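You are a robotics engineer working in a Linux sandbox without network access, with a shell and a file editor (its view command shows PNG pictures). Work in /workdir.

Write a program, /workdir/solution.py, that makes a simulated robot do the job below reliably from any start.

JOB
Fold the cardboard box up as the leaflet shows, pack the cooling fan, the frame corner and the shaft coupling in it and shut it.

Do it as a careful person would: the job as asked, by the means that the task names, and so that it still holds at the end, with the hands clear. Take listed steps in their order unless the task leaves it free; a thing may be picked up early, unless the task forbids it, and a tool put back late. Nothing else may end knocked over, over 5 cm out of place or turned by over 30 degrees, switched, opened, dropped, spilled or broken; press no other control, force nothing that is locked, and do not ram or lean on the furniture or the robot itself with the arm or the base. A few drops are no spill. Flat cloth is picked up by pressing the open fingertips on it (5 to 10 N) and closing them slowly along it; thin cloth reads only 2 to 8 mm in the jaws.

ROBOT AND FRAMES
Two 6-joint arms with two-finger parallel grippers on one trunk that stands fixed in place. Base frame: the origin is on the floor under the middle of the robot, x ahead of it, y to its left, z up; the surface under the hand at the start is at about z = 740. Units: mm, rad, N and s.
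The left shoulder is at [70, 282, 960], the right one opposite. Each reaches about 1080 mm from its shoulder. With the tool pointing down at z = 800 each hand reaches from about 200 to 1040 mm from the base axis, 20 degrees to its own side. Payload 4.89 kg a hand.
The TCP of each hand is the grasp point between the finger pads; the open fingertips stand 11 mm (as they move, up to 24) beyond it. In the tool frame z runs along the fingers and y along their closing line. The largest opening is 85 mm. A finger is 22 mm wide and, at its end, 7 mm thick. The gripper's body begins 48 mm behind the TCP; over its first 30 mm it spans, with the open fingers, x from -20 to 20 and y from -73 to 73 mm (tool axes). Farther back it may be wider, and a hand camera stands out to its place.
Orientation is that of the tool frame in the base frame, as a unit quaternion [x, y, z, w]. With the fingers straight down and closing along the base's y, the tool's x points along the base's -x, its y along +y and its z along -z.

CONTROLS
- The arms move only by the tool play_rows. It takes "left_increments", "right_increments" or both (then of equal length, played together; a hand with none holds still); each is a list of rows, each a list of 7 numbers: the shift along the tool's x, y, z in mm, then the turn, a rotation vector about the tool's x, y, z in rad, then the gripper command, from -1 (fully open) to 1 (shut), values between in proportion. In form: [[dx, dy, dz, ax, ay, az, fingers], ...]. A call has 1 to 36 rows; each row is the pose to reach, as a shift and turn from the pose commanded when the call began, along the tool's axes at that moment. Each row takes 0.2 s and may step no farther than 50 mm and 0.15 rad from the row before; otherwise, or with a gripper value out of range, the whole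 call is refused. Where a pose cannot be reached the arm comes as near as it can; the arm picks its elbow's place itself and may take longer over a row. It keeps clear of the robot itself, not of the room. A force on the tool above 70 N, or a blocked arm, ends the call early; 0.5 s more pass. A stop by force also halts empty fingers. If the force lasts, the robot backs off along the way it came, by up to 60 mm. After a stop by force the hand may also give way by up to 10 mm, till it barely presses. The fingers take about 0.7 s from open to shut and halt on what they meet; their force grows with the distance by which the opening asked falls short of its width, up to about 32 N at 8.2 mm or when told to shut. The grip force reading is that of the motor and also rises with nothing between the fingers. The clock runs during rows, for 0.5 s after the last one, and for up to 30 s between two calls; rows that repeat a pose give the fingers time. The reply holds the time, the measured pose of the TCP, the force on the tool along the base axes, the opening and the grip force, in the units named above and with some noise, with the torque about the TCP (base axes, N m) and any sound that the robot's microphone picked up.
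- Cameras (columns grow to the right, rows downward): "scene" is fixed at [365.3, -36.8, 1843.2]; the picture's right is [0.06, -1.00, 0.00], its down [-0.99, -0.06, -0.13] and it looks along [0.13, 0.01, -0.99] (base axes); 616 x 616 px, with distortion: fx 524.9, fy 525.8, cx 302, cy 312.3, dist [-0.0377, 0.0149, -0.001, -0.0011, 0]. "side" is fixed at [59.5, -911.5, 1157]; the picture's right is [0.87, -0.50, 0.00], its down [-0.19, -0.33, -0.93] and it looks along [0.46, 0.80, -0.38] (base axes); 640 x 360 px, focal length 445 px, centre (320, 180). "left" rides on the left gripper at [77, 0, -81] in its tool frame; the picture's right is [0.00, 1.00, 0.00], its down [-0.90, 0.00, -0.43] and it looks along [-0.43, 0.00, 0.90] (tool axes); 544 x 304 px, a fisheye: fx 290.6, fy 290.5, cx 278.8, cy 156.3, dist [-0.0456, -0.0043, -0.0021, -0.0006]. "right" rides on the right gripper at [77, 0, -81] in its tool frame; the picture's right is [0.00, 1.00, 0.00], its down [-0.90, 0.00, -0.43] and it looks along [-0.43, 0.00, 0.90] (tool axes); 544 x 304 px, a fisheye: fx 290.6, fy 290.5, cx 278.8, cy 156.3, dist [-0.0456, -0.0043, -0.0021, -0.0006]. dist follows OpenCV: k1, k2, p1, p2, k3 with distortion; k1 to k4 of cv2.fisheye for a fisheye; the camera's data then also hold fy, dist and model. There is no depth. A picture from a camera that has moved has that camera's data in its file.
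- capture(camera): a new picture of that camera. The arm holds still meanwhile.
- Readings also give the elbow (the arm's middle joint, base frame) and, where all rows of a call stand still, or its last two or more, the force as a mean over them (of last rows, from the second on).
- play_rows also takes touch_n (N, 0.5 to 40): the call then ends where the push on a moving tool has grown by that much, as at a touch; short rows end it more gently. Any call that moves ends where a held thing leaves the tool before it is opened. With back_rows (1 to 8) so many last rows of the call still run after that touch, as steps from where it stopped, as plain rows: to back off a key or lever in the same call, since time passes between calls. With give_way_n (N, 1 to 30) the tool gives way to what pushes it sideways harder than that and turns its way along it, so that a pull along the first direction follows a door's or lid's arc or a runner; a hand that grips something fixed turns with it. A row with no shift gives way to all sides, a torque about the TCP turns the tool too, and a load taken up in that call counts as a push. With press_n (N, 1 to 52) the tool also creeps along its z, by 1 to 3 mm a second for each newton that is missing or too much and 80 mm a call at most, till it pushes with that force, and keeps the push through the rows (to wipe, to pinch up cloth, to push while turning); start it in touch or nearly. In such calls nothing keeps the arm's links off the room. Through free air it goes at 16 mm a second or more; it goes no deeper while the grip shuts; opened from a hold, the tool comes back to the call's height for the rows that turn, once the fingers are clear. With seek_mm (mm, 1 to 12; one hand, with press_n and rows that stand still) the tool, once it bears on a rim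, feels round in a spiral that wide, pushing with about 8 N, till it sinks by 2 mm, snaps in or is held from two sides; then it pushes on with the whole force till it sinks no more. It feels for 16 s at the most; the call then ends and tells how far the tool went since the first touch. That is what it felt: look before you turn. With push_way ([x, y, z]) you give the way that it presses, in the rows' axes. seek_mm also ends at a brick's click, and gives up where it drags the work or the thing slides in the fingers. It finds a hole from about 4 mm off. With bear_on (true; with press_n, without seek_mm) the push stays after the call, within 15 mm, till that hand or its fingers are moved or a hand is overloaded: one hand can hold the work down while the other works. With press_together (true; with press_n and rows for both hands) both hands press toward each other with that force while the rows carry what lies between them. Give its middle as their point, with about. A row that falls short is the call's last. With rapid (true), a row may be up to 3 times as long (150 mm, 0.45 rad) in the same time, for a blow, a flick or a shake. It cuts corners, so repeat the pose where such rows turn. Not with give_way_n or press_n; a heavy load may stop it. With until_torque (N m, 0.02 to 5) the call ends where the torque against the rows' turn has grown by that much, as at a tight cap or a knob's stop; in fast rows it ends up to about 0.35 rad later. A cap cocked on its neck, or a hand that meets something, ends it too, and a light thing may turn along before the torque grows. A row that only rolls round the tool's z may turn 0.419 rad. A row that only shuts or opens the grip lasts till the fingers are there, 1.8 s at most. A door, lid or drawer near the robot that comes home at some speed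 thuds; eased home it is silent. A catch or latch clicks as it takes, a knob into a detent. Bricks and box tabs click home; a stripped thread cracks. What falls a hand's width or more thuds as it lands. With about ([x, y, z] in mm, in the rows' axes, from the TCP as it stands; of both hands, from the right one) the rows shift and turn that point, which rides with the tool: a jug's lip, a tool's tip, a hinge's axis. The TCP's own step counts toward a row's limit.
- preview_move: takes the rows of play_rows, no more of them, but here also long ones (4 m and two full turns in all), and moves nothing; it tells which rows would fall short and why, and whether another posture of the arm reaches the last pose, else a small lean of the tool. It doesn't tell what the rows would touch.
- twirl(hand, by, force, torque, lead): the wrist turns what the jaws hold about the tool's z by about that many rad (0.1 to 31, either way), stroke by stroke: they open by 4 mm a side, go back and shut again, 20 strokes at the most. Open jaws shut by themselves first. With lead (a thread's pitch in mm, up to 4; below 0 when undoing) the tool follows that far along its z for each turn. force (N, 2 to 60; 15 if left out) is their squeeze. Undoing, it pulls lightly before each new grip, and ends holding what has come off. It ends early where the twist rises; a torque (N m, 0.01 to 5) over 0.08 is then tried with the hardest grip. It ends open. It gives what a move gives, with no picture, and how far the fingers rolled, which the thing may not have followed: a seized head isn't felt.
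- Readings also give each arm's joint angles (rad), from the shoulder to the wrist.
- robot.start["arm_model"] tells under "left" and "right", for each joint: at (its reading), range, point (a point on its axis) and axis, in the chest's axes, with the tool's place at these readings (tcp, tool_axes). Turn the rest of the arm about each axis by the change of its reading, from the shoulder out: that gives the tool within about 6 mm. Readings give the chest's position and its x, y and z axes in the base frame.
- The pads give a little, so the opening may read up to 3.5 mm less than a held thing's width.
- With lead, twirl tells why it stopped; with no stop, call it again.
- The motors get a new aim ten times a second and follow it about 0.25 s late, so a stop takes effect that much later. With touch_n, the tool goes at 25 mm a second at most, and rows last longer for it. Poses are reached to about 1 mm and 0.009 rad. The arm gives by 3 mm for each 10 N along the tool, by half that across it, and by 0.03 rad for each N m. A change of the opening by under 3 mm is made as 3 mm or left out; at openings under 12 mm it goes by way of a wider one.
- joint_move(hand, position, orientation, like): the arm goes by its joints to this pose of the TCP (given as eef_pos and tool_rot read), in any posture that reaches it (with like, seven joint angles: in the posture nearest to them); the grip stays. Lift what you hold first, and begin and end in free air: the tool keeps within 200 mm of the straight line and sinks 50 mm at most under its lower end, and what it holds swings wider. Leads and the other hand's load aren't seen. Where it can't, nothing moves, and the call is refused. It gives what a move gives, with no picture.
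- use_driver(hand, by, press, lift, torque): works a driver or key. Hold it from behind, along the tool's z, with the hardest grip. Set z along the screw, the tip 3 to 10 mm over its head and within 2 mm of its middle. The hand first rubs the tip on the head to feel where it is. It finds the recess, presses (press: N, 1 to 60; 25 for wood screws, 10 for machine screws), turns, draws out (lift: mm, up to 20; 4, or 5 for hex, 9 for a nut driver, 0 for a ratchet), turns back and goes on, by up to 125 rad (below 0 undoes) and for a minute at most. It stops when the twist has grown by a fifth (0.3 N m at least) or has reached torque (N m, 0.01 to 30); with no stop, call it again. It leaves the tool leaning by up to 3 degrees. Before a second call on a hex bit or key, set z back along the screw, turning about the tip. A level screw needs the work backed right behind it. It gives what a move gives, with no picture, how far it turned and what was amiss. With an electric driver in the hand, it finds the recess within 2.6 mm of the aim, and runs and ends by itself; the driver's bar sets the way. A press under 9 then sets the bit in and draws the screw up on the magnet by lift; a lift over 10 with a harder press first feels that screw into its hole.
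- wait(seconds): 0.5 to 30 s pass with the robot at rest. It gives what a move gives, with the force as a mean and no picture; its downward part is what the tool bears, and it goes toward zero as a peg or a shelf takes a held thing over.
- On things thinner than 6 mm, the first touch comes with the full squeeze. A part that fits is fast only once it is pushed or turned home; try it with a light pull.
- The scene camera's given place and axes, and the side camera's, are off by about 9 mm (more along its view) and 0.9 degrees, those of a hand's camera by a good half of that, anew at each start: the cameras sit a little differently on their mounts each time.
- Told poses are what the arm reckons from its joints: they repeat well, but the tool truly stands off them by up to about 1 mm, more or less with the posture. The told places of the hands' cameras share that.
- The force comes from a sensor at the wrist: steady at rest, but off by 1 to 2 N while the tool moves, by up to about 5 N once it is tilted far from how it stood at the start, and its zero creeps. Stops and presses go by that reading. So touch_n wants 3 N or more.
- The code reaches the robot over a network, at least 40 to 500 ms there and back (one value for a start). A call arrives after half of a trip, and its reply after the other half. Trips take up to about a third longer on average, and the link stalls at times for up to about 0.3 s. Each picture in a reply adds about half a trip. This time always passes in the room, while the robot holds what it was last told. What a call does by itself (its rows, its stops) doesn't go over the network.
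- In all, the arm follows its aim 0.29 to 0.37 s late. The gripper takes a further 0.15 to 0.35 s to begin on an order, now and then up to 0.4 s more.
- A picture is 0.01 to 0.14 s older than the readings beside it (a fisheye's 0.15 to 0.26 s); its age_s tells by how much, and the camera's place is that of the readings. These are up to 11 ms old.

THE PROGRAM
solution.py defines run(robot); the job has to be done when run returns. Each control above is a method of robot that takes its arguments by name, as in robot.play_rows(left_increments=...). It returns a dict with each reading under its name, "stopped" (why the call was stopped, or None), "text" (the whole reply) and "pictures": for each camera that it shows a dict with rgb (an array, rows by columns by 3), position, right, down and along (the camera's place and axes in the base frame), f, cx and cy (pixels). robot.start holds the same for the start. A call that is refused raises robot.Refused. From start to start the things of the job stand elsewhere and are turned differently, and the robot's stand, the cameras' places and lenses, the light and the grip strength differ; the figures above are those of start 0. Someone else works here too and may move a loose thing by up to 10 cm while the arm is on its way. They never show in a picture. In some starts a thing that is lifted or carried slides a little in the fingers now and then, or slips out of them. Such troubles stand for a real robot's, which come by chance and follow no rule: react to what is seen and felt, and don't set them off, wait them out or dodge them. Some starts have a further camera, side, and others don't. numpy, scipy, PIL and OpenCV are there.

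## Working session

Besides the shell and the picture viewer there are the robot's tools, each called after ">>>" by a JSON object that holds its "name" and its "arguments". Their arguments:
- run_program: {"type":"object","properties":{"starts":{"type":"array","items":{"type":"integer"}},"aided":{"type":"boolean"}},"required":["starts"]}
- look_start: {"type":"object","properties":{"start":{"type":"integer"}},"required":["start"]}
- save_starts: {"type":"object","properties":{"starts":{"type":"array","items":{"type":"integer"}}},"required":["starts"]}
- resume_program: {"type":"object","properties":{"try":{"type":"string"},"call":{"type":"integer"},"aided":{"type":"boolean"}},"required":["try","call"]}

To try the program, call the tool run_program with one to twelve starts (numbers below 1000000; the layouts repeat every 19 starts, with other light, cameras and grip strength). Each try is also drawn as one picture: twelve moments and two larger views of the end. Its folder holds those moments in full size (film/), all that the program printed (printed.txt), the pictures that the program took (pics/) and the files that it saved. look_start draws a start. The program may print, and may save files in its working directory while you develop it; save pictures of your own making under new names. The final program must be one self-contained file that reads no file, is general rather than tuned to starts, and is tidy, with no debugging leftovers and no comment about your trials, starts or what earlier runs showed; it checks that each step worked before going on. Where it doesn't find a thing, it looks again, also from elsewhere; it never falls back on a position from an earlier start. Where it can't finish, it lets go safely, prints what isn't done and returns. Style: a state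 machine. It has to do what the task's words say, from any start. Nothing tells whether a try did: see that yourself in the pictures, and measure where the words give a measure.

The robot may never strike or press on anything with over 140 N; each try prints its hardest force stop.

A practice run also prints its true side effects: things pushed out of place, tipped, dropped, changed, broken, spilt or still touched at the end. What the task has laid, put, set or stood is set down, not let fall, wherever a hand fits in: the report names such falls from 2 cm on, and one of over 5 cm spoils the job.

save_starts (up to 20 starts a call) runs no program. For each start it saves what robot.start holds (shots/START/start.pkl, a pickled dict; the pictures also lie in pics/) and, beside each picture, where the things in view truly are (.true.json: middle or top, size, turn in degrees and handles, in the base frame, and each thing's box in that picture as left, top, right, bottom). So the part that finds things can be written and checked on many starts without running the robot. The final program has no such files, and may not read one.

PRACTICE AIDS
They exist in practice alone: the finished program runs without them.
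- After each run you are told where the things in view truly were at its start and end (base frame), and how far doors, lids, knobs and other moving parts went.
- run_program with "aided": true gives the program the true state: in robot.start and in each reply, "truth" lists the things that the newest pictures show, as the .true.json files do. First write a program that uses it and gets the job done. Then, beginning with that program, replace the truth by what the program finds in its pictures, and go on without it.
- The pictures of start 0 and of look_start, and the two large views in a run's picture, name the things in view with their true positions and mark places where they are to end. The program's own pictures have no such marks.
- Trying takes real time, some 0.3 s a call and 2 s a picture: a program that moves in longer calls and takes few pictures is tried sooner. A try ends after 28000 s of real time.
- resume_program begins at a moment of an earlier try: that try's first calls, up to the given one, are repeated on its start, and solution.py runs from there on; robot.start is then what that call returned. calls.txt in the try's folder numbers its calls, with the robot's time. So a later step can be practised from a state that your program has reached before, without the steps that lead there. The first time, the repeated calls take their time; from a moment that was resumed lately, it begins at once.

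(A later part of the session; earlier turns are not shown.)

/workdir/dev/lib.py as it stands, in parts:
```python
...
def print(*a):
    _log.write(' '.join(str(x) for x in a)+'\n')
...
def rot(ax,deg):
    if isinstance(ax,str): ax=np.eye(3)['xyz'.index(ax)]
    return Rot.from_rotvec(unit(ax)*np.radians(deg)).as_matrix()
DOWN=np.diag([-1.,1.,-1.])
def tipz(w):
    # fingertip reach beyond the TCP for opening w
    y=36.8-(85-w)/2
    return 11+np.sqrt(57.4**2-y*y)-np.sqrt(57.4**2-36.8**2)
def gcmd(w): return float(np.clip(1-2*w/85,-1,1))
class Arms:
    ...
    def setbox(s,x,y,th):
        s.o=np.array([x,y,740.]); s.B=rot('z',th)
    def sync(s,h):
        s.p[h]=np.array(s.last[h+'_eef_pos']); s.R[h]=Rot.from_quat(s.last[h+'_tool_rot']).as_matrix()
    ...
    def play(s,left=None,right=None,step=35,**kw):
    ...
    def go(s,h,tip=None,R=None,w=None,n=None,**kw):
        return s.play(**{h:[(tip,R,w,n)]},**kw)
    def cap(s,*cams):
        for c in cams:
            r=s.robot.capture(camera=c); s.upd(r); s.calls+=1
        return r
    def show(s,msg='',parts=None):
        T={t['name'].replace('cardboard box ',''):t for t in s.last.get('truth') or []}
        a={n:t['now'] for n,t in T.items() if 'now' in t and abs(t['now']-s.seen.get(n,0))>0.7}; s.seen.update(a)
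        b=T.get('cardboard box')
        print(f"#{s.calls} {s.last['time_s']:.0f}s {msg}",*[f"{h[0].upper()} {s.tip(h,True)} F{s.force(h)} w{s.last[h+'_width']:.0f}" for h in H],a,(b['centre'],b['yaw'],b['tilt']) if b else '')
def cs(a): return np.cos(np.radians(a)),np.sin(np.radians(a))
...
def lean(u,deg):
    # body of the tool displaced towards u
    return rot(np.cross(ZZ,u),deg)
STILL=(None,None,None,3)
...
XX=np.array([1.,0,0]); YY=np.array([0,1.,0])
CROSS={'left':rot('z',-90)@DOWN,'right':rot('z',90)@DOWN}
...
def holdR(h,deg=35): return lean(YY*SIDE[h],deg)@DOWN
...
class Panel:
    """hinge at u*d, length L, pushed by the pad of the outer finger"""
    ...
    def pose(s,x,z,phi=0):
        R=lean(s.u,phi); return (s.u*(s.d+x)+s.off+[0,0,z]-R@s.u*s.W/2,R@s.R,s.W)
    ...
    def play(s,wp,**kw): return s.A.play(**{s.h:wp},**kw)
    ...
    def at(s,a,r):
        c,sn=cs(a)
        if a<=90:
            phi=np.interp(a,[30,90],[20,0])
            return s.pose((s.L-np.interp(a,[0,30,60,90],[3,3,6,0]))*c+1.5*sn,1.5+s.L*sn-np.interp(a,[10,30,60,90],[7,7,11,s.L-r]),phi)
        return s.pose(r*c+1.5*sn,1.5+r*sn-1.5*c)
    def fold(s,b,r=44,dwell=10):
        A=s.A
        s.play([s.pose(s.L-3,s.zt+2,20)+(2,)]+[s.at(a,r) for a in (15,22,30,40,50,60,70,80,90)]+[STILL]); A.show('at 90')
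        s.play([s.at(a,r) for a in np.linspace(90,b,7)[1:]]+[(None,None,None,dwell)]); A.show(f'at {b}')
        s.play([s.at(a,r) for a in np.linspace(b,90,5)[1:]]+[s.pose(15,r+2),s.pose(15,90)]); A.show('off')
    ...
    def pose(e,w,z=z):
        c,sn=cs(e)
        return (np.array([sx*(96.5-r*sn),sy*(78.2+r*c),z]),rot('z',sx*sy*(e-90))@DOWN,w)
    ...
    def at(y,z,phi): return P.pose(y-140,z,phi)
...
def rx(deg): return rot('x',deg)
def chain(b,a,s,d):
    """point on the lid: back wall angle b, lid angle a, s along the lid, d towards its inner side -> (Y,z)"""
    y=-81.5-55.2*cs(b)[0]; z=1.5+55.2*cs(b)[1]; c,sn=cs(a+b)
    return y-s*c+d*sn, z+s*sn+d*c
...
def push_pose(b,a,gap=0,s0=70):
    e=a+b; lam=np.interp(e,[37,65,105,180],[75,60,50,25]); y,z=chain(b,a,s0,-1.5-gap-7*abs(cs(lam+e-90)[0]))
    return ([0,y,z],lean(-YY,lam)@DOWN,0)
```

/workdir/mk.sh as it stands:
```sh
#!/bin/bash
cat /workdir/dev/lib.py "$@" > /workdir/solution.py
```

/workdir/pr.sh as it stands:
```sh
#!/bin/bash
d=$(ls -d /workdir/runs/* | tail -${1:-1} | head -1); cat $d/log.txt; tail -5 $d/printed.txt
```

>>> {"name": "resume_program", "arguments": {"try": "020_start5", "call": 112, "aided": true}}

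```text
start 5: the program ran to its end; ended at 411 s after 28 calls; force stops 0; side effects: spares front is still touched; spares lid is still touched; picture: runs/021_start5/film.png
truly, at the start (base frame, mm): cardboard box middle [472.0, -186.0, 741.0], turned 174.0 degrees; cooling fan middle [669.0, 101.0, 758.0], turned -134.0 degrees; cardboard box inside top [472.0, -188.0, 743.0], turned 174.0 degrees; frame corner middle [613.0, 166.0, 762.0], turned -148.0 degrees; shaft coupling middle [558.0, 231.0, 763.0], turned -140.0 degrees; cardboard box left back ear middle [584.0, -307.0, 741.0], turned to 0.0 degrees (shut 90.0, open 0.0); cardboard box leaflet middle [812.0, -261.0, 873.0], turned -103.0 degrees; cardboard box left side middle [596.0, -200.0, 741.0], turned to 0.0 degrees (shut 90.0, open 0.0); cardboard box left lid wing middle [561.0, -414.0, 741.0], turned to 0.0 degrees (shut 90.0, open 0.0); cardboard box back wall middle [460.0, -294.0, 741.0], turned to -0.0 degrees (shut 90.0, open 0.0); spares board middle [613.0, 166.0, 744.0], turned -140.0 degrees; cardboard box lid middle [449.0, -398.0, 741.0], turned to 0.0 degrees (shut 90.0, open 0.0); cardboard box left front ear middle [608.0, -93.0, 741.0], turned to -0.0 degrees (shut 90.0, open 0.0); cardboard box lid flap middle [437.0, -497.0, 741.0], turned to 0.0 degrees (shut 90.0, open 0.0); cardboard box front wall middle [485.0, -77.0, 741.0], turned to -0.0 degrees (shut 90.0, open 0.0); cardboard box right back ear middle [337.0, -279.0, 741.0], turned to 0.0 degrees (shut 90.0, open 0.0)
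truly, at the end (base frame, mm): cardboard box middle [562.0, -93.0, 741.0], turned -178.0 degrees; cooling fan middle [669.0, 101.0, 758.0], turned -134.0 degrees; frame corner middle [613.0, 166.0, 762.0], turned -148.0 degrees; shaft coupling middle [558.0, 231.0, 763.0], turned -140.0 degrees; cardboard box lid middle [563.0, -113.0, 833.0], turned to 66.7 degrees (shut 90.0, open 0.0); cardboard box wall top middle [559.0, -15.0, 797.0], turned to 90.3 degrees (shut 90.0, open 0.0); cardboard box front wall middle [559.0, -11.0, 769.0], turned to 89.5 degrees (shut 90.0, open 0.0); cardboard box inner wall middle [560.0, -18.0, 769.0], turned to 88.9 degrees (shut 90.0, open 0.0); cardboard box lid flap middle [560.0, -38.0, 848.0], turned to 98.2 degrees (shut 90.0, open 0.0); cardboard box left lid wing middle [655.0, -96.0, 816.0], turned to 88.2 degrees (shut 90.0, open 0.0); cardboard box back wall middle [565.0, -177.0, 769.0], turned to 84.5 degrees (shut 90.0, open 0.0); cardboard box right lid wing middle [473.0, -103.0, 816.0], turned to 96.0 degrees (shut 90.0, open 0.0); cardboard box left back ear middle [632.0, -169.0, 769.0], turned to 89.3 degrees (shut 90.0, open 0.0); cardboard box right back ear middle [498.0, -174.0, 769.0], turned to 89.3 degrees (shut 90.0, open 0.0); cardboard box left side middle [659.0, -90.0, 769.0], turned to 89.6 degrees (shut 90.0, open 0.0); cardboard box right side middle [466.0, -97.0, 769.0], turned to 89.6 degrees (shut 90.0, open 0.0)
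truly, parts that move: cardboard box left back ear turns from 90 (shut) to 0 (open) degrees: 0 at the start, 0 to 90.1 on the way, 89.3 at the end; cardboard box left side turns from 90 (shut) to 0 (open) degrees: 0 at the start, 0 to 89.6 on the way, 89.6 at the end; cardboard box left lid wing turns from 90 (shut) to 0 (open) degrees: 0 at the start, 0 to 96.9 on the way, 88.2 at the end; cardboard box back wall turns from 90 (shut) to 0 (open) degrees: -0 at the start, -0.2 to 90.5 on the way, 84.5 at the end; cardboard box lid turns from 90 (shut) to 0 (open) degrees: 0 at the start, -2.1 to 92.5 on the way, 66.7 at the end; cardboard box left front ear turns from 90 (shut) to 0 (open) degrees: -0 at the start, -0 to -0 on the way, -0 at the end; cardboard box lid flap turns from 90 (shut) to 0 (open) degrees: 0 at the start, 0 to 172 on the way, 98.2 at the end; cardboard box front wall turns from 90 (shut) to 0 (open) degrees: -0 at the start, -0 to 89.5 on the way, 89.5 at the end
```

```bash
cd /workdir; ./pr.sh; cat runs/021*/calls.txt | tail -32 | tr '\n' ';'; CTR=570,-130,760 HW=250 ./mont.py -1 _ 3 600
```

```text
#1 336s at 90 L [   1.  -170.3    5.8] F[-1.8  4.4 46.1] w0 R [  35.6 -276.1   38.8] F[ 0.7 -2.7 -1. ] w30 {'lid flap': 90.0, 'left lid wing': 96.8, 'left back ear': 85.4, 'right back ear': 85.7, 'right lid wing': 96.2, 'left side': 89.6, 'right side': 89.6, 'inner wall': 88.5, 'wall top': 90.8} ([571.0, -89.0, 742.0], -180.0, 0)
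#2 341s at 176 L [   1.1 -170.4    5.8] F[-1.2  4.1 46. ] w0 R [  36.1 -237.3    7.5] F[-0.3  0.   3. ] w30 {'lid flap': 172.0} ([571.0, -89.0, 742.0], -180.0, 0)
#3 344s off L [   1.1 -170.4    5.8] F[-1.3  4.  46. ] w0 R [  35.  -289.2   90.6] F[-1.2  0.5  0.1] w30 {'lid flap': 98.4} ([571.0, -89.0, 742.0], -180.0, 0)
#6 354s held rim L [ 0.5 82.7 45. ] F[ 2.1 -0.1  1.2] w0 R [  89.1 -290.1   89.7] F[-1.4  0.6  0.5] w40 {} ([570.0, -92.0, 741.0], 180.0, 0)
#7 357s wing gripped L [ 0.2 83.1 29.8] F[ 2.  -0.2  1. ] w0 R [  90.7 -231.5   19.5] F[-1.3  0.4  0.8] w3 {'left lid wing': 90.1, 'lid flap': 117.4} ([569.0, -110.0, 742.0], -180.0, 0)
#8 365s raised L [-0.1 84.  30.6] F[0.3 3.7 1.8] w0 R [ 91.7 -59.2 152.3] F[ 2.2 -4.1  0.2] w3 {'left lid wing': 88.5, 'lid': -2.1, 'lid flap': 99.2, 'left back ear': 89.5, 'back wall': 87.6, 'right back ear': 89.5} ([571.0, -95.0, 753.0], -178.0, 7)
#9 370s released L [ 0.  82.7 30.1] F[2.5 0.3 0.6] w0 R [  90.7 -177.3  173. ] F[-1.   0.2 -0.1] w40 {'left lid wing': 84.8, 'lid': 1.2, 'left back ear': 85.8, 'back wall': 38.1} ([561.0, -110.0, 741.0], -178.0, 0)
#10 376s behind L [ 0.  82.8 30.1] F[2.5 0.3 0.7] w0 R [   0.7 -190.4   64.2] F[-0.8 -0.4  0.3] w0 {'lid': 2.6, 'back wall': 41.4, 'right back ear': 86.1} ([561.0, -110.0, 741.0], -178.0, 0)
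#12 380s back up L [ 0.1 83.2 30.1] F[2.5 2.1 0.2] w0 R [  1.1 -67.4 125.9] F[-1.7 -1.4  0.9] w0 {'lid': 13.5, 'back wall': 90.5, 'left back ear': 90.0, 'right back ear': 90.0} ([563.0, -95.0, 747.0], -177.0, 4)
#13 382s lid 40 L [ 0.1 83.2 30. ] F[2.7 2.6 0.1] w0 R [  1.5 -38.6 112.6] F[-1.9 -2.5  1.6] w0 {'lid': 42.4, 'left lid wing': 86.2} ([565.0, -96.0, 749.0], -176.0, 6)
#14 385s lid 55 L [ 0.  82.9 30.2] F[2.5 1.1 1.4] w0 R [  1.8 -24.5  98.9] F[-1.6 -1.4  1.4] w0 {'lid': 55.6, 'left lid wing': 87.7} ([563.0, -93.0, 741.0], -178.0, 0)
#16 388s lid 66 L [ 0.  82.8 30.1] F[2.4 0.6 1. ] w0 R [  1.4 -17.8  87.8] F[-1.2  0.2  2.5] w0 {'lid': 65.9, 'lid flap': 98.5} ([562.0, -93.0, 741.0], -178.0, 0)
#17 390s lid 76 L [ 0.  82.8 30. ] F[2.2 0.4 0.8] w0 R [  1.5 -14.   77.4] F[-1.  -0.8  1.9] w0 {'lid': 74.6} ([562.0, -93.0, 741.0], -178.0, 0)
#19 394s lid 84 L [ 0.  82.7 30. ] F[2.4 0.  0.6] w0 R [  2.1 -12.2  68.6] F[-0.4  0.4  1.6] w0 {'lid': 82.1} ([563.0, -93.0, 741.0], -178.0, 0)
#20 396s lid 90 L [ 0.1 82.7 30.2] F[ 2.4 -0.1  0.8] w0 R [  1.6 -11.5  61.6] F[-1.   0.1  1.6] w0 {'lid': 88.2} ([562.0, -93.0, 741.0], -178.0, 0)
#21 399s pressed L [ 0.  82.8 30.3] F[2.3 0.1 0.6] w0 R [  1.6 -11.2  54.8] F[-3.   0.6 11. ] w0 {'lid': 92.5} ([562.0, -93.0, 741.0], -178.0, 0)
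#23 402s back 86 L [ 0.1 82.7 30.2] F[2.4 0.  0.5] w0 R [  0.1 -11.3  61.6] F[-1.2  0.1  0.8] w0 {'lid': 88.6, 'back wall': 89.5} ([562.0, -93.0, 741.0], -178.0, 0)
#24 405s back 80 L [ 0.1 82.7 30.2] F[ 2.4 -0.2  0.7] w0 R [  0.5 -13.3  68.4] F[-1.1  0.   1.1] w0 {'lid': 84.9, 'back wall': 87.9} ([562.0, -93.0, 741.0], -178.0, 0)
#25 407s back 70 L [ 0.1 82.7 30.2] F[2.7 0.3 0.7] w0 R [ -0.2 -16.6  79.7] F[-1.4  0.4  0.9] w0 {'lid': 77.6, 'back wall': 86.3} ([562.0, -93.0, 741.0], -178.0, 0)
#26 409s back 55 L [ 0.1 82.7 30.2] F[2.5 0.2 0.7] w0 R [  0.2 -24.9  94.7] F[-1.2  0.2  0.6] w0 {'lid': 66.7, 'back wall': 84.5, 'left back ear': 89.3, 'right back ear': 89.3} ([562.0, -93.0, 741.0], -178.0, 0)
#28 409s end L [ 0.1 82.7 30.2] F[2.5 0.2 0.7] w0 R [  0.2 -24.9  94.7] F[-1.2  0.2  0.6] w0 {} ([562.0, -93.0, 741.0], -178.0, 0)
109 325.1 s play_rows;110 327.1 s play_rows;111 329.5 s play_rows;112 332.0 s play_rows;113 335.9 s play_rows;114 341.3 s play_rows;115 343.8 s play_rows;116 345.9 s play_rows;117 351.2 s play_rows;118 353.6 s play_rows;119 356.7 s play_rows;120 364.8 s play_rows;121 369.7 s play_rows;122 375.8 s play_rows;123 376.3 s capture;124 379.7 s play_rows;125 382.2 s play_rows;126 384.7 s play_rows;127 385.1 s capture;128 387.9 s play_rows;129 390.4 s play_rows;130 390.8 s capture;131 393.6 s play_rows;132 396.1 s play_rows;133 399.3 s play_rows;134 399.8 s capture;135 402.4 s play_rows;136 404.7 s play_rows;137 407.0 s play_rows;138 409.4 s play_rows;139 409.9 s capture;140 410.5 s capture;/workdir/runs/021_start5 6
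```

View /workdir/tmp/a.png

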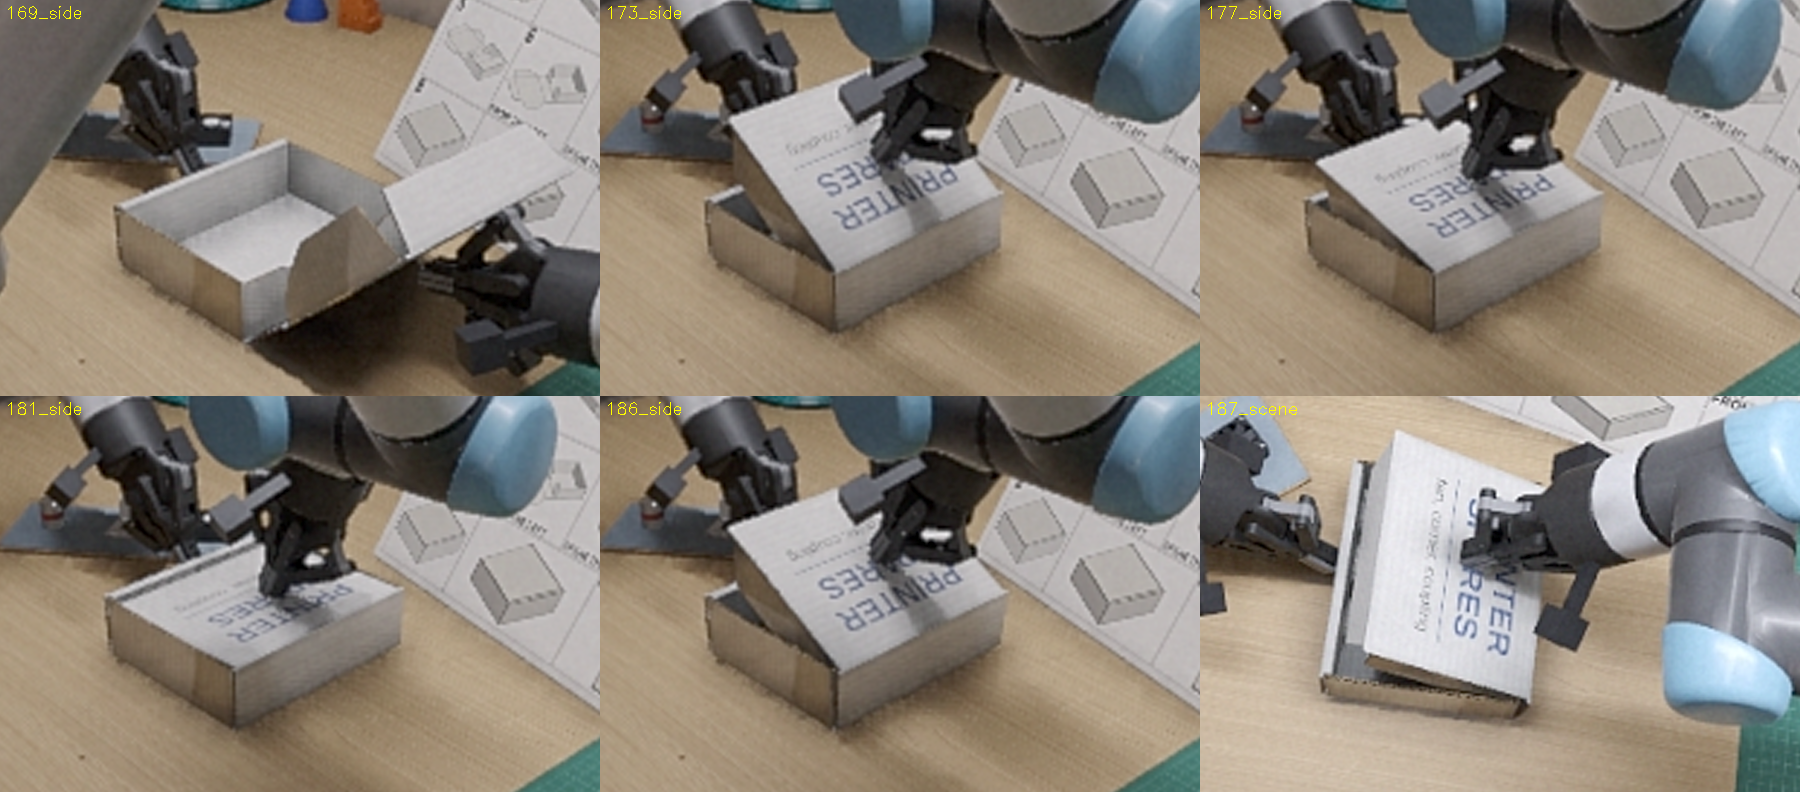

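```bash
cd /workdir; cat >> dev/lib.py <<'E'
def wing_pose(b,w,up=0,a=0):
    y,z=chain(b,a,85+up*.7,18+up); return ([89.5,y,z],rx(-b-a)@lean(-YY,47)@CROSS['left'],w)
def cup_pose(a,p1=55,dz=38,gap=0):
    U=np.array(chain(90,a,p1,-1.5-gap)); D=np.array([-83.-gap,dz]); v=U-D; m=(U+D)/2
    return ([0,m[0],m[1]],lean(-YY,np.degrees(np.arctan2(v[1],v[0])))@DOWN,float(np.hypot(*v)))
def front_pose(y,z,lam=28,w=60):
    c,sn=cs(lam); return ([0,y+11*c,z-11*sn],lean(YY,lam)@CROSS['left'],w)
def flap_pt(a,f,d,gap=0):
    c,sn=cs(f); return chain(90,a,153.1+d*c+(1.5+gap)*sn,d*sn-(1.5+gap)*c)
E
cat > dev/e8.py <<'E'
def run(robot):
    A=Arms(robot); A.setbox(570.5,-88.5,0); A.w['right']=30; A.w['left']=0
    flap=Panel(A,'right','',-YY,289.8,46,XX*35,DOWN); flap.zt=.3
    flap.fold(105,r=37,dwell=2)
    A.play(left=[([0,-165,30],None,0,2),([0,-120,110],None,0,2)]); A.sync('left')
    RL=lean(-XX,12)@DOWN; g=wing_pose
    A.play(left=[([-60,78.2,95],RL,40),STILL,([-48,78.2,35],RL,40,3),([-48,78.2,35],RL,0,1),STILL,STILL],right=[([88,-260,100],lean(-YY,20)@CROSS['left'],40),g(0,40,50),STILL]); A.show('grip wall')
    A.play(right=[g(0,40)+(3,),g(0,0)+(1,),STILL]); A.show('wing gripped')
    A.play(right=[g(b,0) for b in np.linspace(0,92,16)[1:]]+[(None,None,None,20)]); A.show('raised'); A.cap('side')
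    A.play(right=[g(b,0) for b in np.linspace(92,42,8)[1:]]+[STILL,(None,None,40,1),STILL,g(42,40,45),STILL]); A.show('released')
    p=lambda b,a,gap=0,s0=60: push_pose(b,a,gap,s0); f=front_pose
    A.play(left=[(None,None,40,1),STILL,([-60,78.2,95],RL,40),f(110,100),f(90,48),f(83.5,48),STILL],right=[([60,-300,220],lean(-YY,30)@rot('z',-45)@DOWN,0),([0,-340,160],lean(-YY,60)@DOWN,0),([0,-300,90],lean(-YY,75)@DOWN,0),p(37,0,25,100),p(37,0,12),STILL]); A.show('behind'); A.cap('side')
    A.play(right=[p(45,2),p(60,5),p(75,10),p(90,15),p(90,28),p(90,40),STILL]); A.show('back up')
    A.play(right=[cup_pose(42)+(4,),STILL]); A.show('cup')
    A.play(right=[cup_pose(50),cup_pose(58),STILL]); A.show('cup 58'); A.cap('side','left')
    A.play(left=[f(115,55),f(125,110),f(*flap_pt(58,55,28,15)),STILL]); A.show('at flap'); A.cap('side','left')
    for seg in([(58,55),(59,65),(60,75)],[(61,85),(62,95),(63,105)],[(66,111),(69,112)],[(73,111),(77,109)]):
        A.play(left=[f(*flap_pt(a,q,np.interp(a,[63,77],[28,22])))+(2,) for a,q in seg]+[STILL],right=[cup_pose(a)+(2,) for a,q in seg]+[STILL]); A.show(f'flap {seg[-1]}')
    A.cap('side')
    A.play(left=[f(90,75),STILL]); A.show('flap let go')
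    A.play(right=[cup_pose(84)+(2,),cup_pose(91)+(2,),STILL]); A.show('cup 91'); A.cap('side')
    A.play(right=[cup_pose(91,gap=15)+(3,),STILL]); A.show('let go')
    A.play(right=[(None,None,None,30)]); A.show('later')
    A.cap('side','scene'); A.show('end')
E
./mk.sh dev/e8.py
```

```text
(no output)
```

>>> {"name": "resume_program", "arguments": {"try": "020_start5", "call": 112, "aided": true}}

```text
start 5: the program ran to its end; ended at 418 s after 34 calls; force stops 0; side effects: none; picture: runs/022_start5/film.png
truly, at the start (base frame, mm): cardboard box middle [472.0, -186.0, 741.0], turned 174.0 degrees; cooling fan middle [669.0, 101.0, 758.0], turned -134.0 degrees; cardboard box inside top [472.0, -188.0, 743.0], turned 174.0 degrees; frame corner middle [613.0, 166.0, 762.0], turned -148.0 degrees; shaft coupling middle [558.0, 231.0, 763.0], turned -140.0 degrees; cardboard box left back ear middle [584.0, -307.0, 741.0], turned to 0.0 degrees (shut 90.0, open 0.0); cardboard box leaflet middle [812.0, -261.0, 873.0], turned -103.0 degrees; cardboard box left side middle [596.0, -200.0, 741.0], turned to 0.0 degrees (shut 90.0, open 0.0); cardboard box left lid wing middle [561.0, -414.0, 741.0], turned to 0.0 degrees (shut 90.0, open 0.0); cardboard box back wall middle [460.0, -294.0, 741.0], turned to -0.0 degrees (shut 90.0, open 0.0); spares board middle [613.0, 166.0, 744.0], turned -140.0 degrees; cardboard box lid middle [449.0, -398.0, 741.0], turned to 0.0 degrees (shut 90.0, open 0.0); cardboard box left front ear middle [608.0, -93.0, 741.0], turned to -0.0 degrees (shut 90.0, open 0.0); cardboard box lid flap middle [437.0, -497.0, 741.0], turned to 0.0 degrees (shut 90.0, open 0.0); cardboard box front wall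 middle [485.0, -77.0, 741.0], turned to -0.0 degrees (shut 90.0, open 0.0); cardboard box right back ear middle [337.0, -279.0, 741.0], turned to 0.0 degrees (shut 90.0, open 0.0)
truly, at the end (base frame, mm): cardboard box middle [569.0, -86.0, 741.0], turned 180.0 degrees; cooling fan middle [669.0, 101.0, 758.0], turned -134.0 degrees; cardboard box inside top [569.0, -88.0, 743.0], turned 180.0 degrees; frame corner middle [613.0, 166.0, 762.0], turned -148.0 degrees; shaft coupling middle [558.0, 231.0, 763.0], turned -140.0 degrees; cardboard box wall top middle [569.0, -7.0, 797.0], turned to 88.8 degrees (shut 90.0, open 0.0); cardboard box back wall middle [569.0, -169.0, 769.0], turned to 87.6 degrees (shut 90.0, open 0.0); cardboard box lid flap middle [569.0, -16.0, 777.0], turned to 88.7 degrees (shut 90.0, open 0.0); cardboard box front wall middle [569.0, -4.0, 769.0], turned to 89.5 degrees (shut 90.0, open 0.0); cardboard box lid middle [569.0, -93.0, 799.0], turned to 90.9 degrees (shut 90.0, open 0.0); cardboard box inner wall middle [569.0, -11.0, 770.0], turned to 90.5 degrees (shut 90.0, open 0.0); cardboard box left back ear middle [636.0, -165.0, 769.0], turned to 89.5 degrees (shut 90.0, open 0.0); cardboard box right back ear middle [501.0, -164.0, 769.0], turned to 89.5 degrees (shut 90.0, open 0.0); cardboard box left lid wing middle [661.0, -89.0, 777.0], turned to 90.2 degrees (shut 90.0, open 0.0); cardboard box right lid wing middle [479.0, -89.0, 777.0], turned to 95.1 degrees (shut 90.0, open 0.0); cardboard box left side middle [666.0, -86.0, 769.0], turned to 89.6 degrees (shut 90.0, open 0.0)
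truly, parts that move: cardboard box left back ear turns from 90 (shut) to 0 (open) degrees: 0 at the start, 0 to 90.1 on the way, 89.5 at the end; cardboard box left side turns from 90 (shut) to 0 (open) degrees: 0 at the start, 0 to 89.6 on the way, 89.6 at the end; cardboard box left lid wing turns from 90 (shut) to 0 (open) degrees: 0 at the start, 0 to 96.8 on the way, 90.2 at the end; cardboard box back wall turns from 90 (shut) to 0 (open) degrees: -0 at the start, -0.2 to 90.5 on the way, 87.6 at the end; cardboard box lid turns from 90 (shut) to 0 (open) degrees: 0 at the start, -0.1 to 90.9 on the way, 90.9 at the end; cardboard box left front ear turns from 90 (shut) to 0 (open) degrees: -0 at the start, -0 to 90 on the way, 89.6 at the end; cardboard box lid flap turns from 90 (shut) to 0 (open) degrees: 0 at the start, 0 to 103.5 on the way, 88.7 at the end; cardboard box front wall turns from 90 (shut) to 0 (open) degrees: -0 at the start, -0 to 89.5 on the way, 89.5 at the end
```

```bash
cd /workdir; ./pr.sh; cat runs/022*/calls.txt | tail -32 | sed 's/ s play_rows//' | tr '\n' ';'; CTR=570,-130,760 HW=250 ./mont.py -1 side 4 480
```

```text
#1 336s at 90 L [   1.  -170.3    5.8] F[-1.8  4.4 46.1] w0 R [  35.6 -276.1   38.8] F[ 0.7 -2.7 -1. ] w30 {'lid flap': 90.0, 'left lid wing': 96.8, 'left back ear': 85.4, 'right back ear': 85.7, 'right lid wing': 96.2, 'left side': 89.6, 'right side': 89.6, 'inner wall': 88.5, 'wall top': 90.8} ([571.0, -89.0, 742.0], -180.0, 0)
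#2 339s at 105 L [   1.1 -170.3    5.8] F[-1.6  4.3 46.2] w0 R [  35.6 -266.8   38.2] F[-1.1 -2.8  0.4] w30 {'lid flap': 103.5} ([571.0, -89.0, 742.0], -180.0, 0)
#3 341s off L [   1.1 -170.3    5.8] F[-1.2  3.8 45.9] w0 R [  35.1 -289.4   90.2] F[-0.6  0.8  0. ] w30 {'lid flap': 54.6} ([571.0, -89.0, 742.0], -180.0, 0)
#5 349s grip wall L [-47.2  78.3  35.2] F[ 0.  -1.   0.6] w10 R [  89.5 -256.1   69.4] F[-1.5  0.3  0.6] w40 {'inner wall': 89.9, 'left front ear': 89.6} ([570.0, -89.0, 742.0], -180.0, 0)
#6 352s wing gripped L [-47.2  78.4  35.2] F[-0.4 -0.4  0.5] w10 R [  90.3 -221.3   19.5] F[-0.7  0.3  0.4] w3 {'left lid wing': 89.9} ([570.0, -89.0, 742.0], 180.0, 0)
#7 360s raised L [-47.5  78.9  35. ] F[-1.6  1.8  0.5] w10 R [ 91.3 -58.7 141.1] F[ 1.8 -3.1  0.4] w3 {'lid': 2.1, 'left back ear': 90.0, 'right back ear': 90.0, 'back wall': 90.4} ([570.0, -88.0, 742.0], -180.0, 0)
#9 366s released L [-47.4  78.3  35.5] F[ 0.2 -0.6  0.7] w10 R [  89.8 -167.   163. ] F[-1.1  0.3  0.1] w40 {'lid': 0.2, 'right back ear': 86.0, 'left back ear': 85.9, 'back wall': 40.0} ([570.0, -89.0, 742.0], 180.0, 0)
#10 372s behind L [ 0.8 93.5 42.8] F[ 1.3 -0.2  1. ] w60 R [   0.3 -184.5   55.1] F[-1.2 -0.4  0.4] w0 {'wall top': 89.1, 'back wall': 39.3} ([570.0, -89.0, 741.0], 180.0, 0)
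#12 376s back up L [ 0.9 94.  42.9] F[1.5 2.5 0.2] w61 R [  2.  -44.4 104.8] F[-1.5 -2.7  1.1] w0 {'lid': 37.8, 'back wall': 90.5, 'left back ear': 90.1, 'right back ear': 90.1} ([570.0, -88.0, 743.0], -180.0, 1)
#13 379s cup L [ 0.9 93.2 43.2] F[1.4 1.6 0.9] w60 R [  1.4 -63.6  68.9] F[-1.4 -0.3  2.7] w72 {'lid': 39.8} ([570.0, -88.0, 741.0], -180.0, 0)
#14 381s cup 58 L [ 0.8 93.4 43.2] F[1.5 2.  0.9] w60 R [  1.4 -58.9  63.2] F[-1.7 -1.   2. ] w69 {'lid': 55.3} ([570.0, -88.0, 741.0], -180.0, 0)
#17 385s at flap L [  0.6  89.9 137.1] F[ 1.  -0.1  0.6] w60 R [  1.4 -58.8  63.1] F[-1.3  0.1  2.3] w69 {'lid': 54.4, 'front wall': 89.5} ([570.0, -86.0, 741.0], -180.0, 0)
#20 389s flap (60, 75) L [  0.9  81.8 110.5] F[1.3 0.5 1.6] w60 R [  1.2 -58.2  62.2] F[-1.   0.   0.8] w69 {'lid flap': 77.0, 'lid': 58.5} ([570.0, -88.0, 741.0], -180.0, 0)
   >> stopped in row 9 (right hand): the held thing left the tool; the commanded pose is now the measured one
#22 394s flap (63, 105) L [ 0.4 72.3 94.9] F[1.8 2.7 2.2] w61 R [  0.6 -58.3  60.5] F[-1.4 -2.3  0. ] w68 {'lid flap': 95.7, 'back wall': 84.8, 'lid': 68.2, 'left back ear': 89.3, 'right back ear': 89.3} ([569.0, -87.0, 741.0], 180.0, 0)
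   >> stopped in row 5 (right hand): the held thing left the tool; the commanded pose is now the measured one
#24 397s flap (69, 112) L [ 0.3 72.9 81.1] F[0.7 3.1 1.6] w61 R [ -0.2 -57.3  58.3] F[-1.1 -2.6  1.1] w67 {'lid flap': 101.1, 'back wall': 85.6, 'lid': 72.6} ([569.0, -88.0, 741.0], 180.0, 0)
   >> stopped in row 7 (right hand): the held thing left the tool; the commanded pose is now the measured one
#26 401s flap (77, 109) L [ 0.1 76.8 63.4] F[2.4 3.5 0.8] w60 R [  0.4 -56.4  55.4] F[-1.8 -3.3  2.9] w64 {'lid flap': 99.3, 'back wall': 86.5, 'lid': 78.6, 'right lid wing': 95.4} ([569.0, -88.0, 741.0], 180.0, 0)
#28 404s flap let go L [-0.1 99.1 69.7] F[ 2.1 -0.4  0.7] w60 R [  0.2 -55.8  55.1] F[-0.5  0.6  3. ] w64 {'lid flap': 93.4} ([569.0, -87.0, 741.0], 180.0, 0)
#29 406s cup 91 L [-0.1 99.2 69.7] F[ 1.9 -0.6  0.8] w60 R [ -0.2 -54.7  48.8] F[-1.5 -0.5  2.1] w60 {'back wall': 87.6, 'lid': 90.8, 'lid flap': 88.7} ([569.0, -86.0, 741.0], 180.0, 0)
#31 409s let go L [-0.1 99.2 69.6] F[ 2.  -0.5  0.8] w60 R [ -0.2 -62.3  55.4] F[-1.2  0.6  0.3] w80 {} ([569.0, -86.0, 741.0], 180.0, 0)
#32 416s later L [-0.1 99.2 69.6] F[ 2.2 -0.5  0.8] w60 R [ -0.2 -62.3  55.4] F[-1.3  0.5  0.2] w80 {} ([569.0, -86.0, 741.0], 180.0, 0)
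#34 416s end L [-0.1 99.2 69.6] F[ 2.2 -0.5  0.8] w60 R [ -0.2 -62.3  55.4] F[-1.3  0.5  0.2] w80 {} ([569.0, -86.0, 741.0], 180.0, 0)
115 341.2;116 343.3;117 349.4;118 351.9;119 360.1;120 360.6 s capture;121 365.7;122 372.0;123 372.4 s capture;124 376.2;125 378.7;126 380.9;127 381.3 s capture;128 382.0 s capture;129 385.0;130 385.4 s capture;131 386.0 s capture;132 389.1;133 392.1;134 393.5;135 395.2;136 396.9;137 399.5;138 400.9;139 401.4 s capture;140 403.6;141 406.2;142 406.6 s capture;143 409.1;144 416.3;145 416.8 s capture;146 417.5 s capture;/workdir/runs/022_start5 7
```

View /workdir/tmp/a.png

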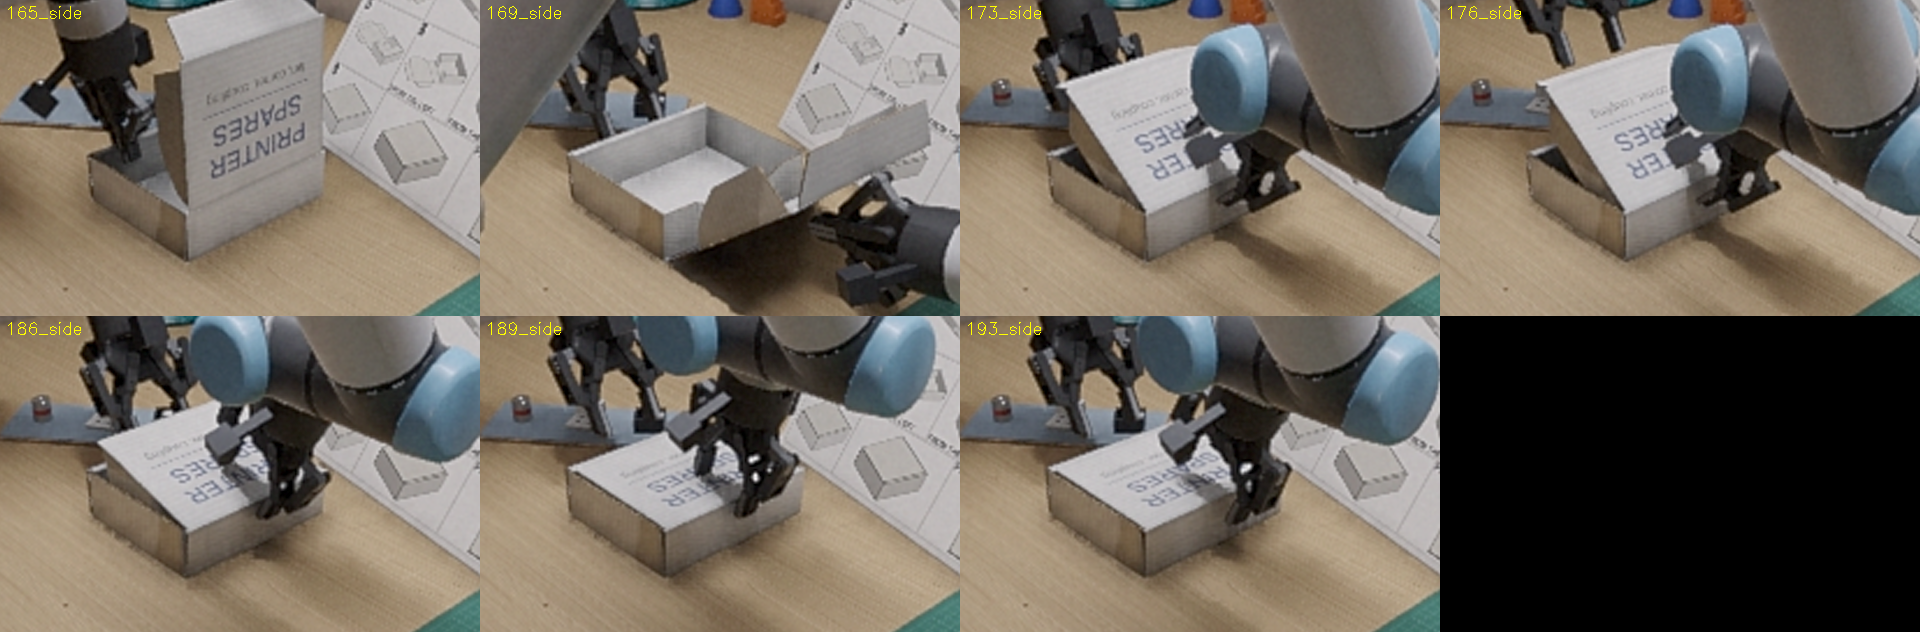

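```bash
cd /workdir; cat >> dev/lib.py <<'E'
def preview(A,**hands):
    args={}
    for h,wps in hands.items():
        rows=[]
        for wp in wps:
            R=A.B@wp[1]; p=A.o+A.B@np.array(wp[0],float)-R[:,2]*tipz(wp[2])
            rows.append([float(x) for x in(*(A.R[h].T@(p-A.p[h])),*Rot.from_matrix(A.R[h].T@R).as_rotvec(),gcmd(wp[2]))])
        args[h+'_increments']=rows
    return A.robot.preview_move(**args)
E
cat > dev/e9.py <<'E'
def run(robot):
    A=Arms(robot)
    for x,y in((470,-88),(420,-50),(380,-200)):
        A.setbox(x,y,0)
        near=Panel(A,'left','',-XX,96.5,55.5,YY*20,CROSS['left'])
        hold=([0,-50,5],holdR('right'),0)
        t=time.time()
        r=preview(A,left=[([-60,150,150],CROSS['left'],30),near.pose(62,90,8),near.pose(62,0,8),near.pose(63,5,20),near.at(90,44),near.at(165,44)],right=[([0,-100,150],DOWN,0)]+[hold]*5)
        print(x,y,time.time()-t,r.keys(),r['text'])
    A.go('left',None); print(A.last['time_s'])
E
./mk.sh dev/e9.py
```

```text
(no output)
```

>>> {"name": "run_program", "arguments": {"starts": [5], "aided": true}}

```text
start 5: the program ran to its end; ended at 3 s after 4 calls; force stops 0; side effects: none; picture: runs/023_start5/film.png
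truly, at the start (base frame, mm): cardboard box middle [472.0, -186.0, 741.0], turned 174.0 degrees; cooling fan middle [669.0, 101.0, 758.0], turned -134.0 degrees; cardboard box inside top [472.0, -188.0, 743.0], turned 174.0 degrees; frame corner middle [613.0, 166.0, 762.0], turned -148.0 degrees; shaft coupling middle [558.0, 231.0, 763.0], turned -140.0 degrees; cardboard box left back ear middle [584.0, -307.0, 741.0], turned to 0.0 degrees (shut 90.0, open 0.0); cardboard box leaflet middle [812.0, -261.0, 873.0], turned -103.0 degrees; cardboard box left side middle [596.0, -200.0, 741.0], turned to 0.0 degrees (shut 90.0, open 0.0); cardboard box left lid wing middle [561.0, -414.0, 741.0], turned to 0.0 degrees (shut 90.0, open 0.0); cardboard box back wall middle [460.0, -294.0, 741.0], turned to -0.0 degrees (shut 90.0, open 0.0); spares board middle [613.0, 166.0, 744.0], turned -140.0 degrees; cardboard box lid middle [449.0, -398.0, 741.0], turned to 0.0 degrees (shut 90.0, open 0.0); cardboard box left front ear middle [608.0, -93.0, 741.0], turned to -0.0 degrees (shut 90.0, open 0.0); cardboard box lid flap middle [437.0, -497.0, 741.0], turned to 0.0 degrees (shut 90.0, open 0.0); cardboard box front wall middle [485.0, -77.0, 741.0], turned to -0.0 degrees (shut 90.0, open 0.0); cardboard box right back ear middle [337.0, -279.0, 741.0], turned to 0.0 degrees (shut 90.0, open 0.0)
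truly, at the end (base frame, mm): cardboard box middle [472.0, -186.0, 741.0], turned 174.0 degrees; cooling fan middle [669.0, 101.0, 758.0], turned -134.0 degrees; cardboard box inside top [472.0, -188.0, 743.0], turned 174.0 degrees; frame corner middle [613.0, 166.0, 762.0], turned -148.0 degrees; shaft coupling middle [558.0, 231.0, 763.0], turned -140.0 degrees; cardboard box left back ear middle [584.0, -307.0, 741.0], turned to 0.0 degrees (shut 90.0, open 0.0); cardboard box leaflet middle [812.0, -261.0, 873.0], turned -103.0 degrees; cardboard box left side middle [596.0, -200.0, 741.0], turned to 0.0 degrees (shut 90.0, open 0.0); cardboard box left lid wing middle [561.0, -414.0, 741.0], turned to 0.0 degrees (shut 90.0, open 0.0); cardboard box back wall middle [460.0, -294.0, 741.0], turned to -0.0 degrees (shut 90.0, open 0.0); spares board middle [613.0, 166.0, 744.0], turned -140.0 degrees; cardboard box lid middle [449.0, -398.0, 741.0], turned to 0.0 degrees (shut 90.0, open 0.0); cardboard box left front ear middle [608.0, -93.0, 741.0], turned to -0.0 degrees (shut 90.0, open 0.0); cardboard box lid flap middle [437.0, -497.0, 741.0], turned to 0.0 degrees (shut 90.0, open 0.0); cardboard box front wall middle [485.0, -77.0, 741.0], turned to -0.0 degrees (shut 90.0, open 0.0); cardboard box right back ear middle [337.0, -279.0, 741.0], turned to 0.0 degrees (shut 90.0, open 0.0)
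truly, parts that move: cardboard box left back ear turns from 90 (shut) to 0 (open) degrees: 0 at the start, 0 to 0 on the way, 0 at the end; cardboard box left side turns from 90 (shut) to 0 (open) degrees: 0 at the start, 0 to 0 on the way, 0 at the end; cardboard box left lid wing turns from 90 (shut) to 0 (open) degrees: 0 at the start, 0 to 0 on the way, 0 at the end; cardboard box back wall turns from 90 (shut) to 0 (open) degrees: -0 at the start, -0 to -0 on the way, -0 at the end; cardboard box lid turns from 90 (shut) to 0 (open) degrees: 0 at the start, 0 to 0 on the way, 0 at the end; cardboard box left front ear turns from 90 (shut) to 0 (open) degrees: -0 at the start, -0 to -0 on the way, -0 at the end; cardboard box lid flap turns from 90 (shut) to 0 (open) degrees: 0 at the start, 0 to 0 on the way, 0 at the end; cardboard box front wall turns from 90 (shut) to 0 (open) degrees: -0 at the start, -0 to -0 on the way, -0 at the end
```

```bash
cd /workdir; ./pr.sh
```

```text
470 -88 0.4457874298095703 dict_keys(['stopped', 'text', 'every row is in reach', 'truth', 'pictures']) every row is in reach
420 -50 0.5444164276123047 dict_keys(['stopped', 'text', 'every row is in reach', 'truth', 'pictures']) every row is in reach
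380 -200 0.46674084663391113 dict_keys(['stopped', 'text', 'left hand would fall short', 'truth', 'pictures']) left hand would fall short: row 3, 4 (row 3: the arm would meet the robot's body; short by 13.0 mm and 0.0 rad; another posture of the arm reaches the last pose)
2.5
```

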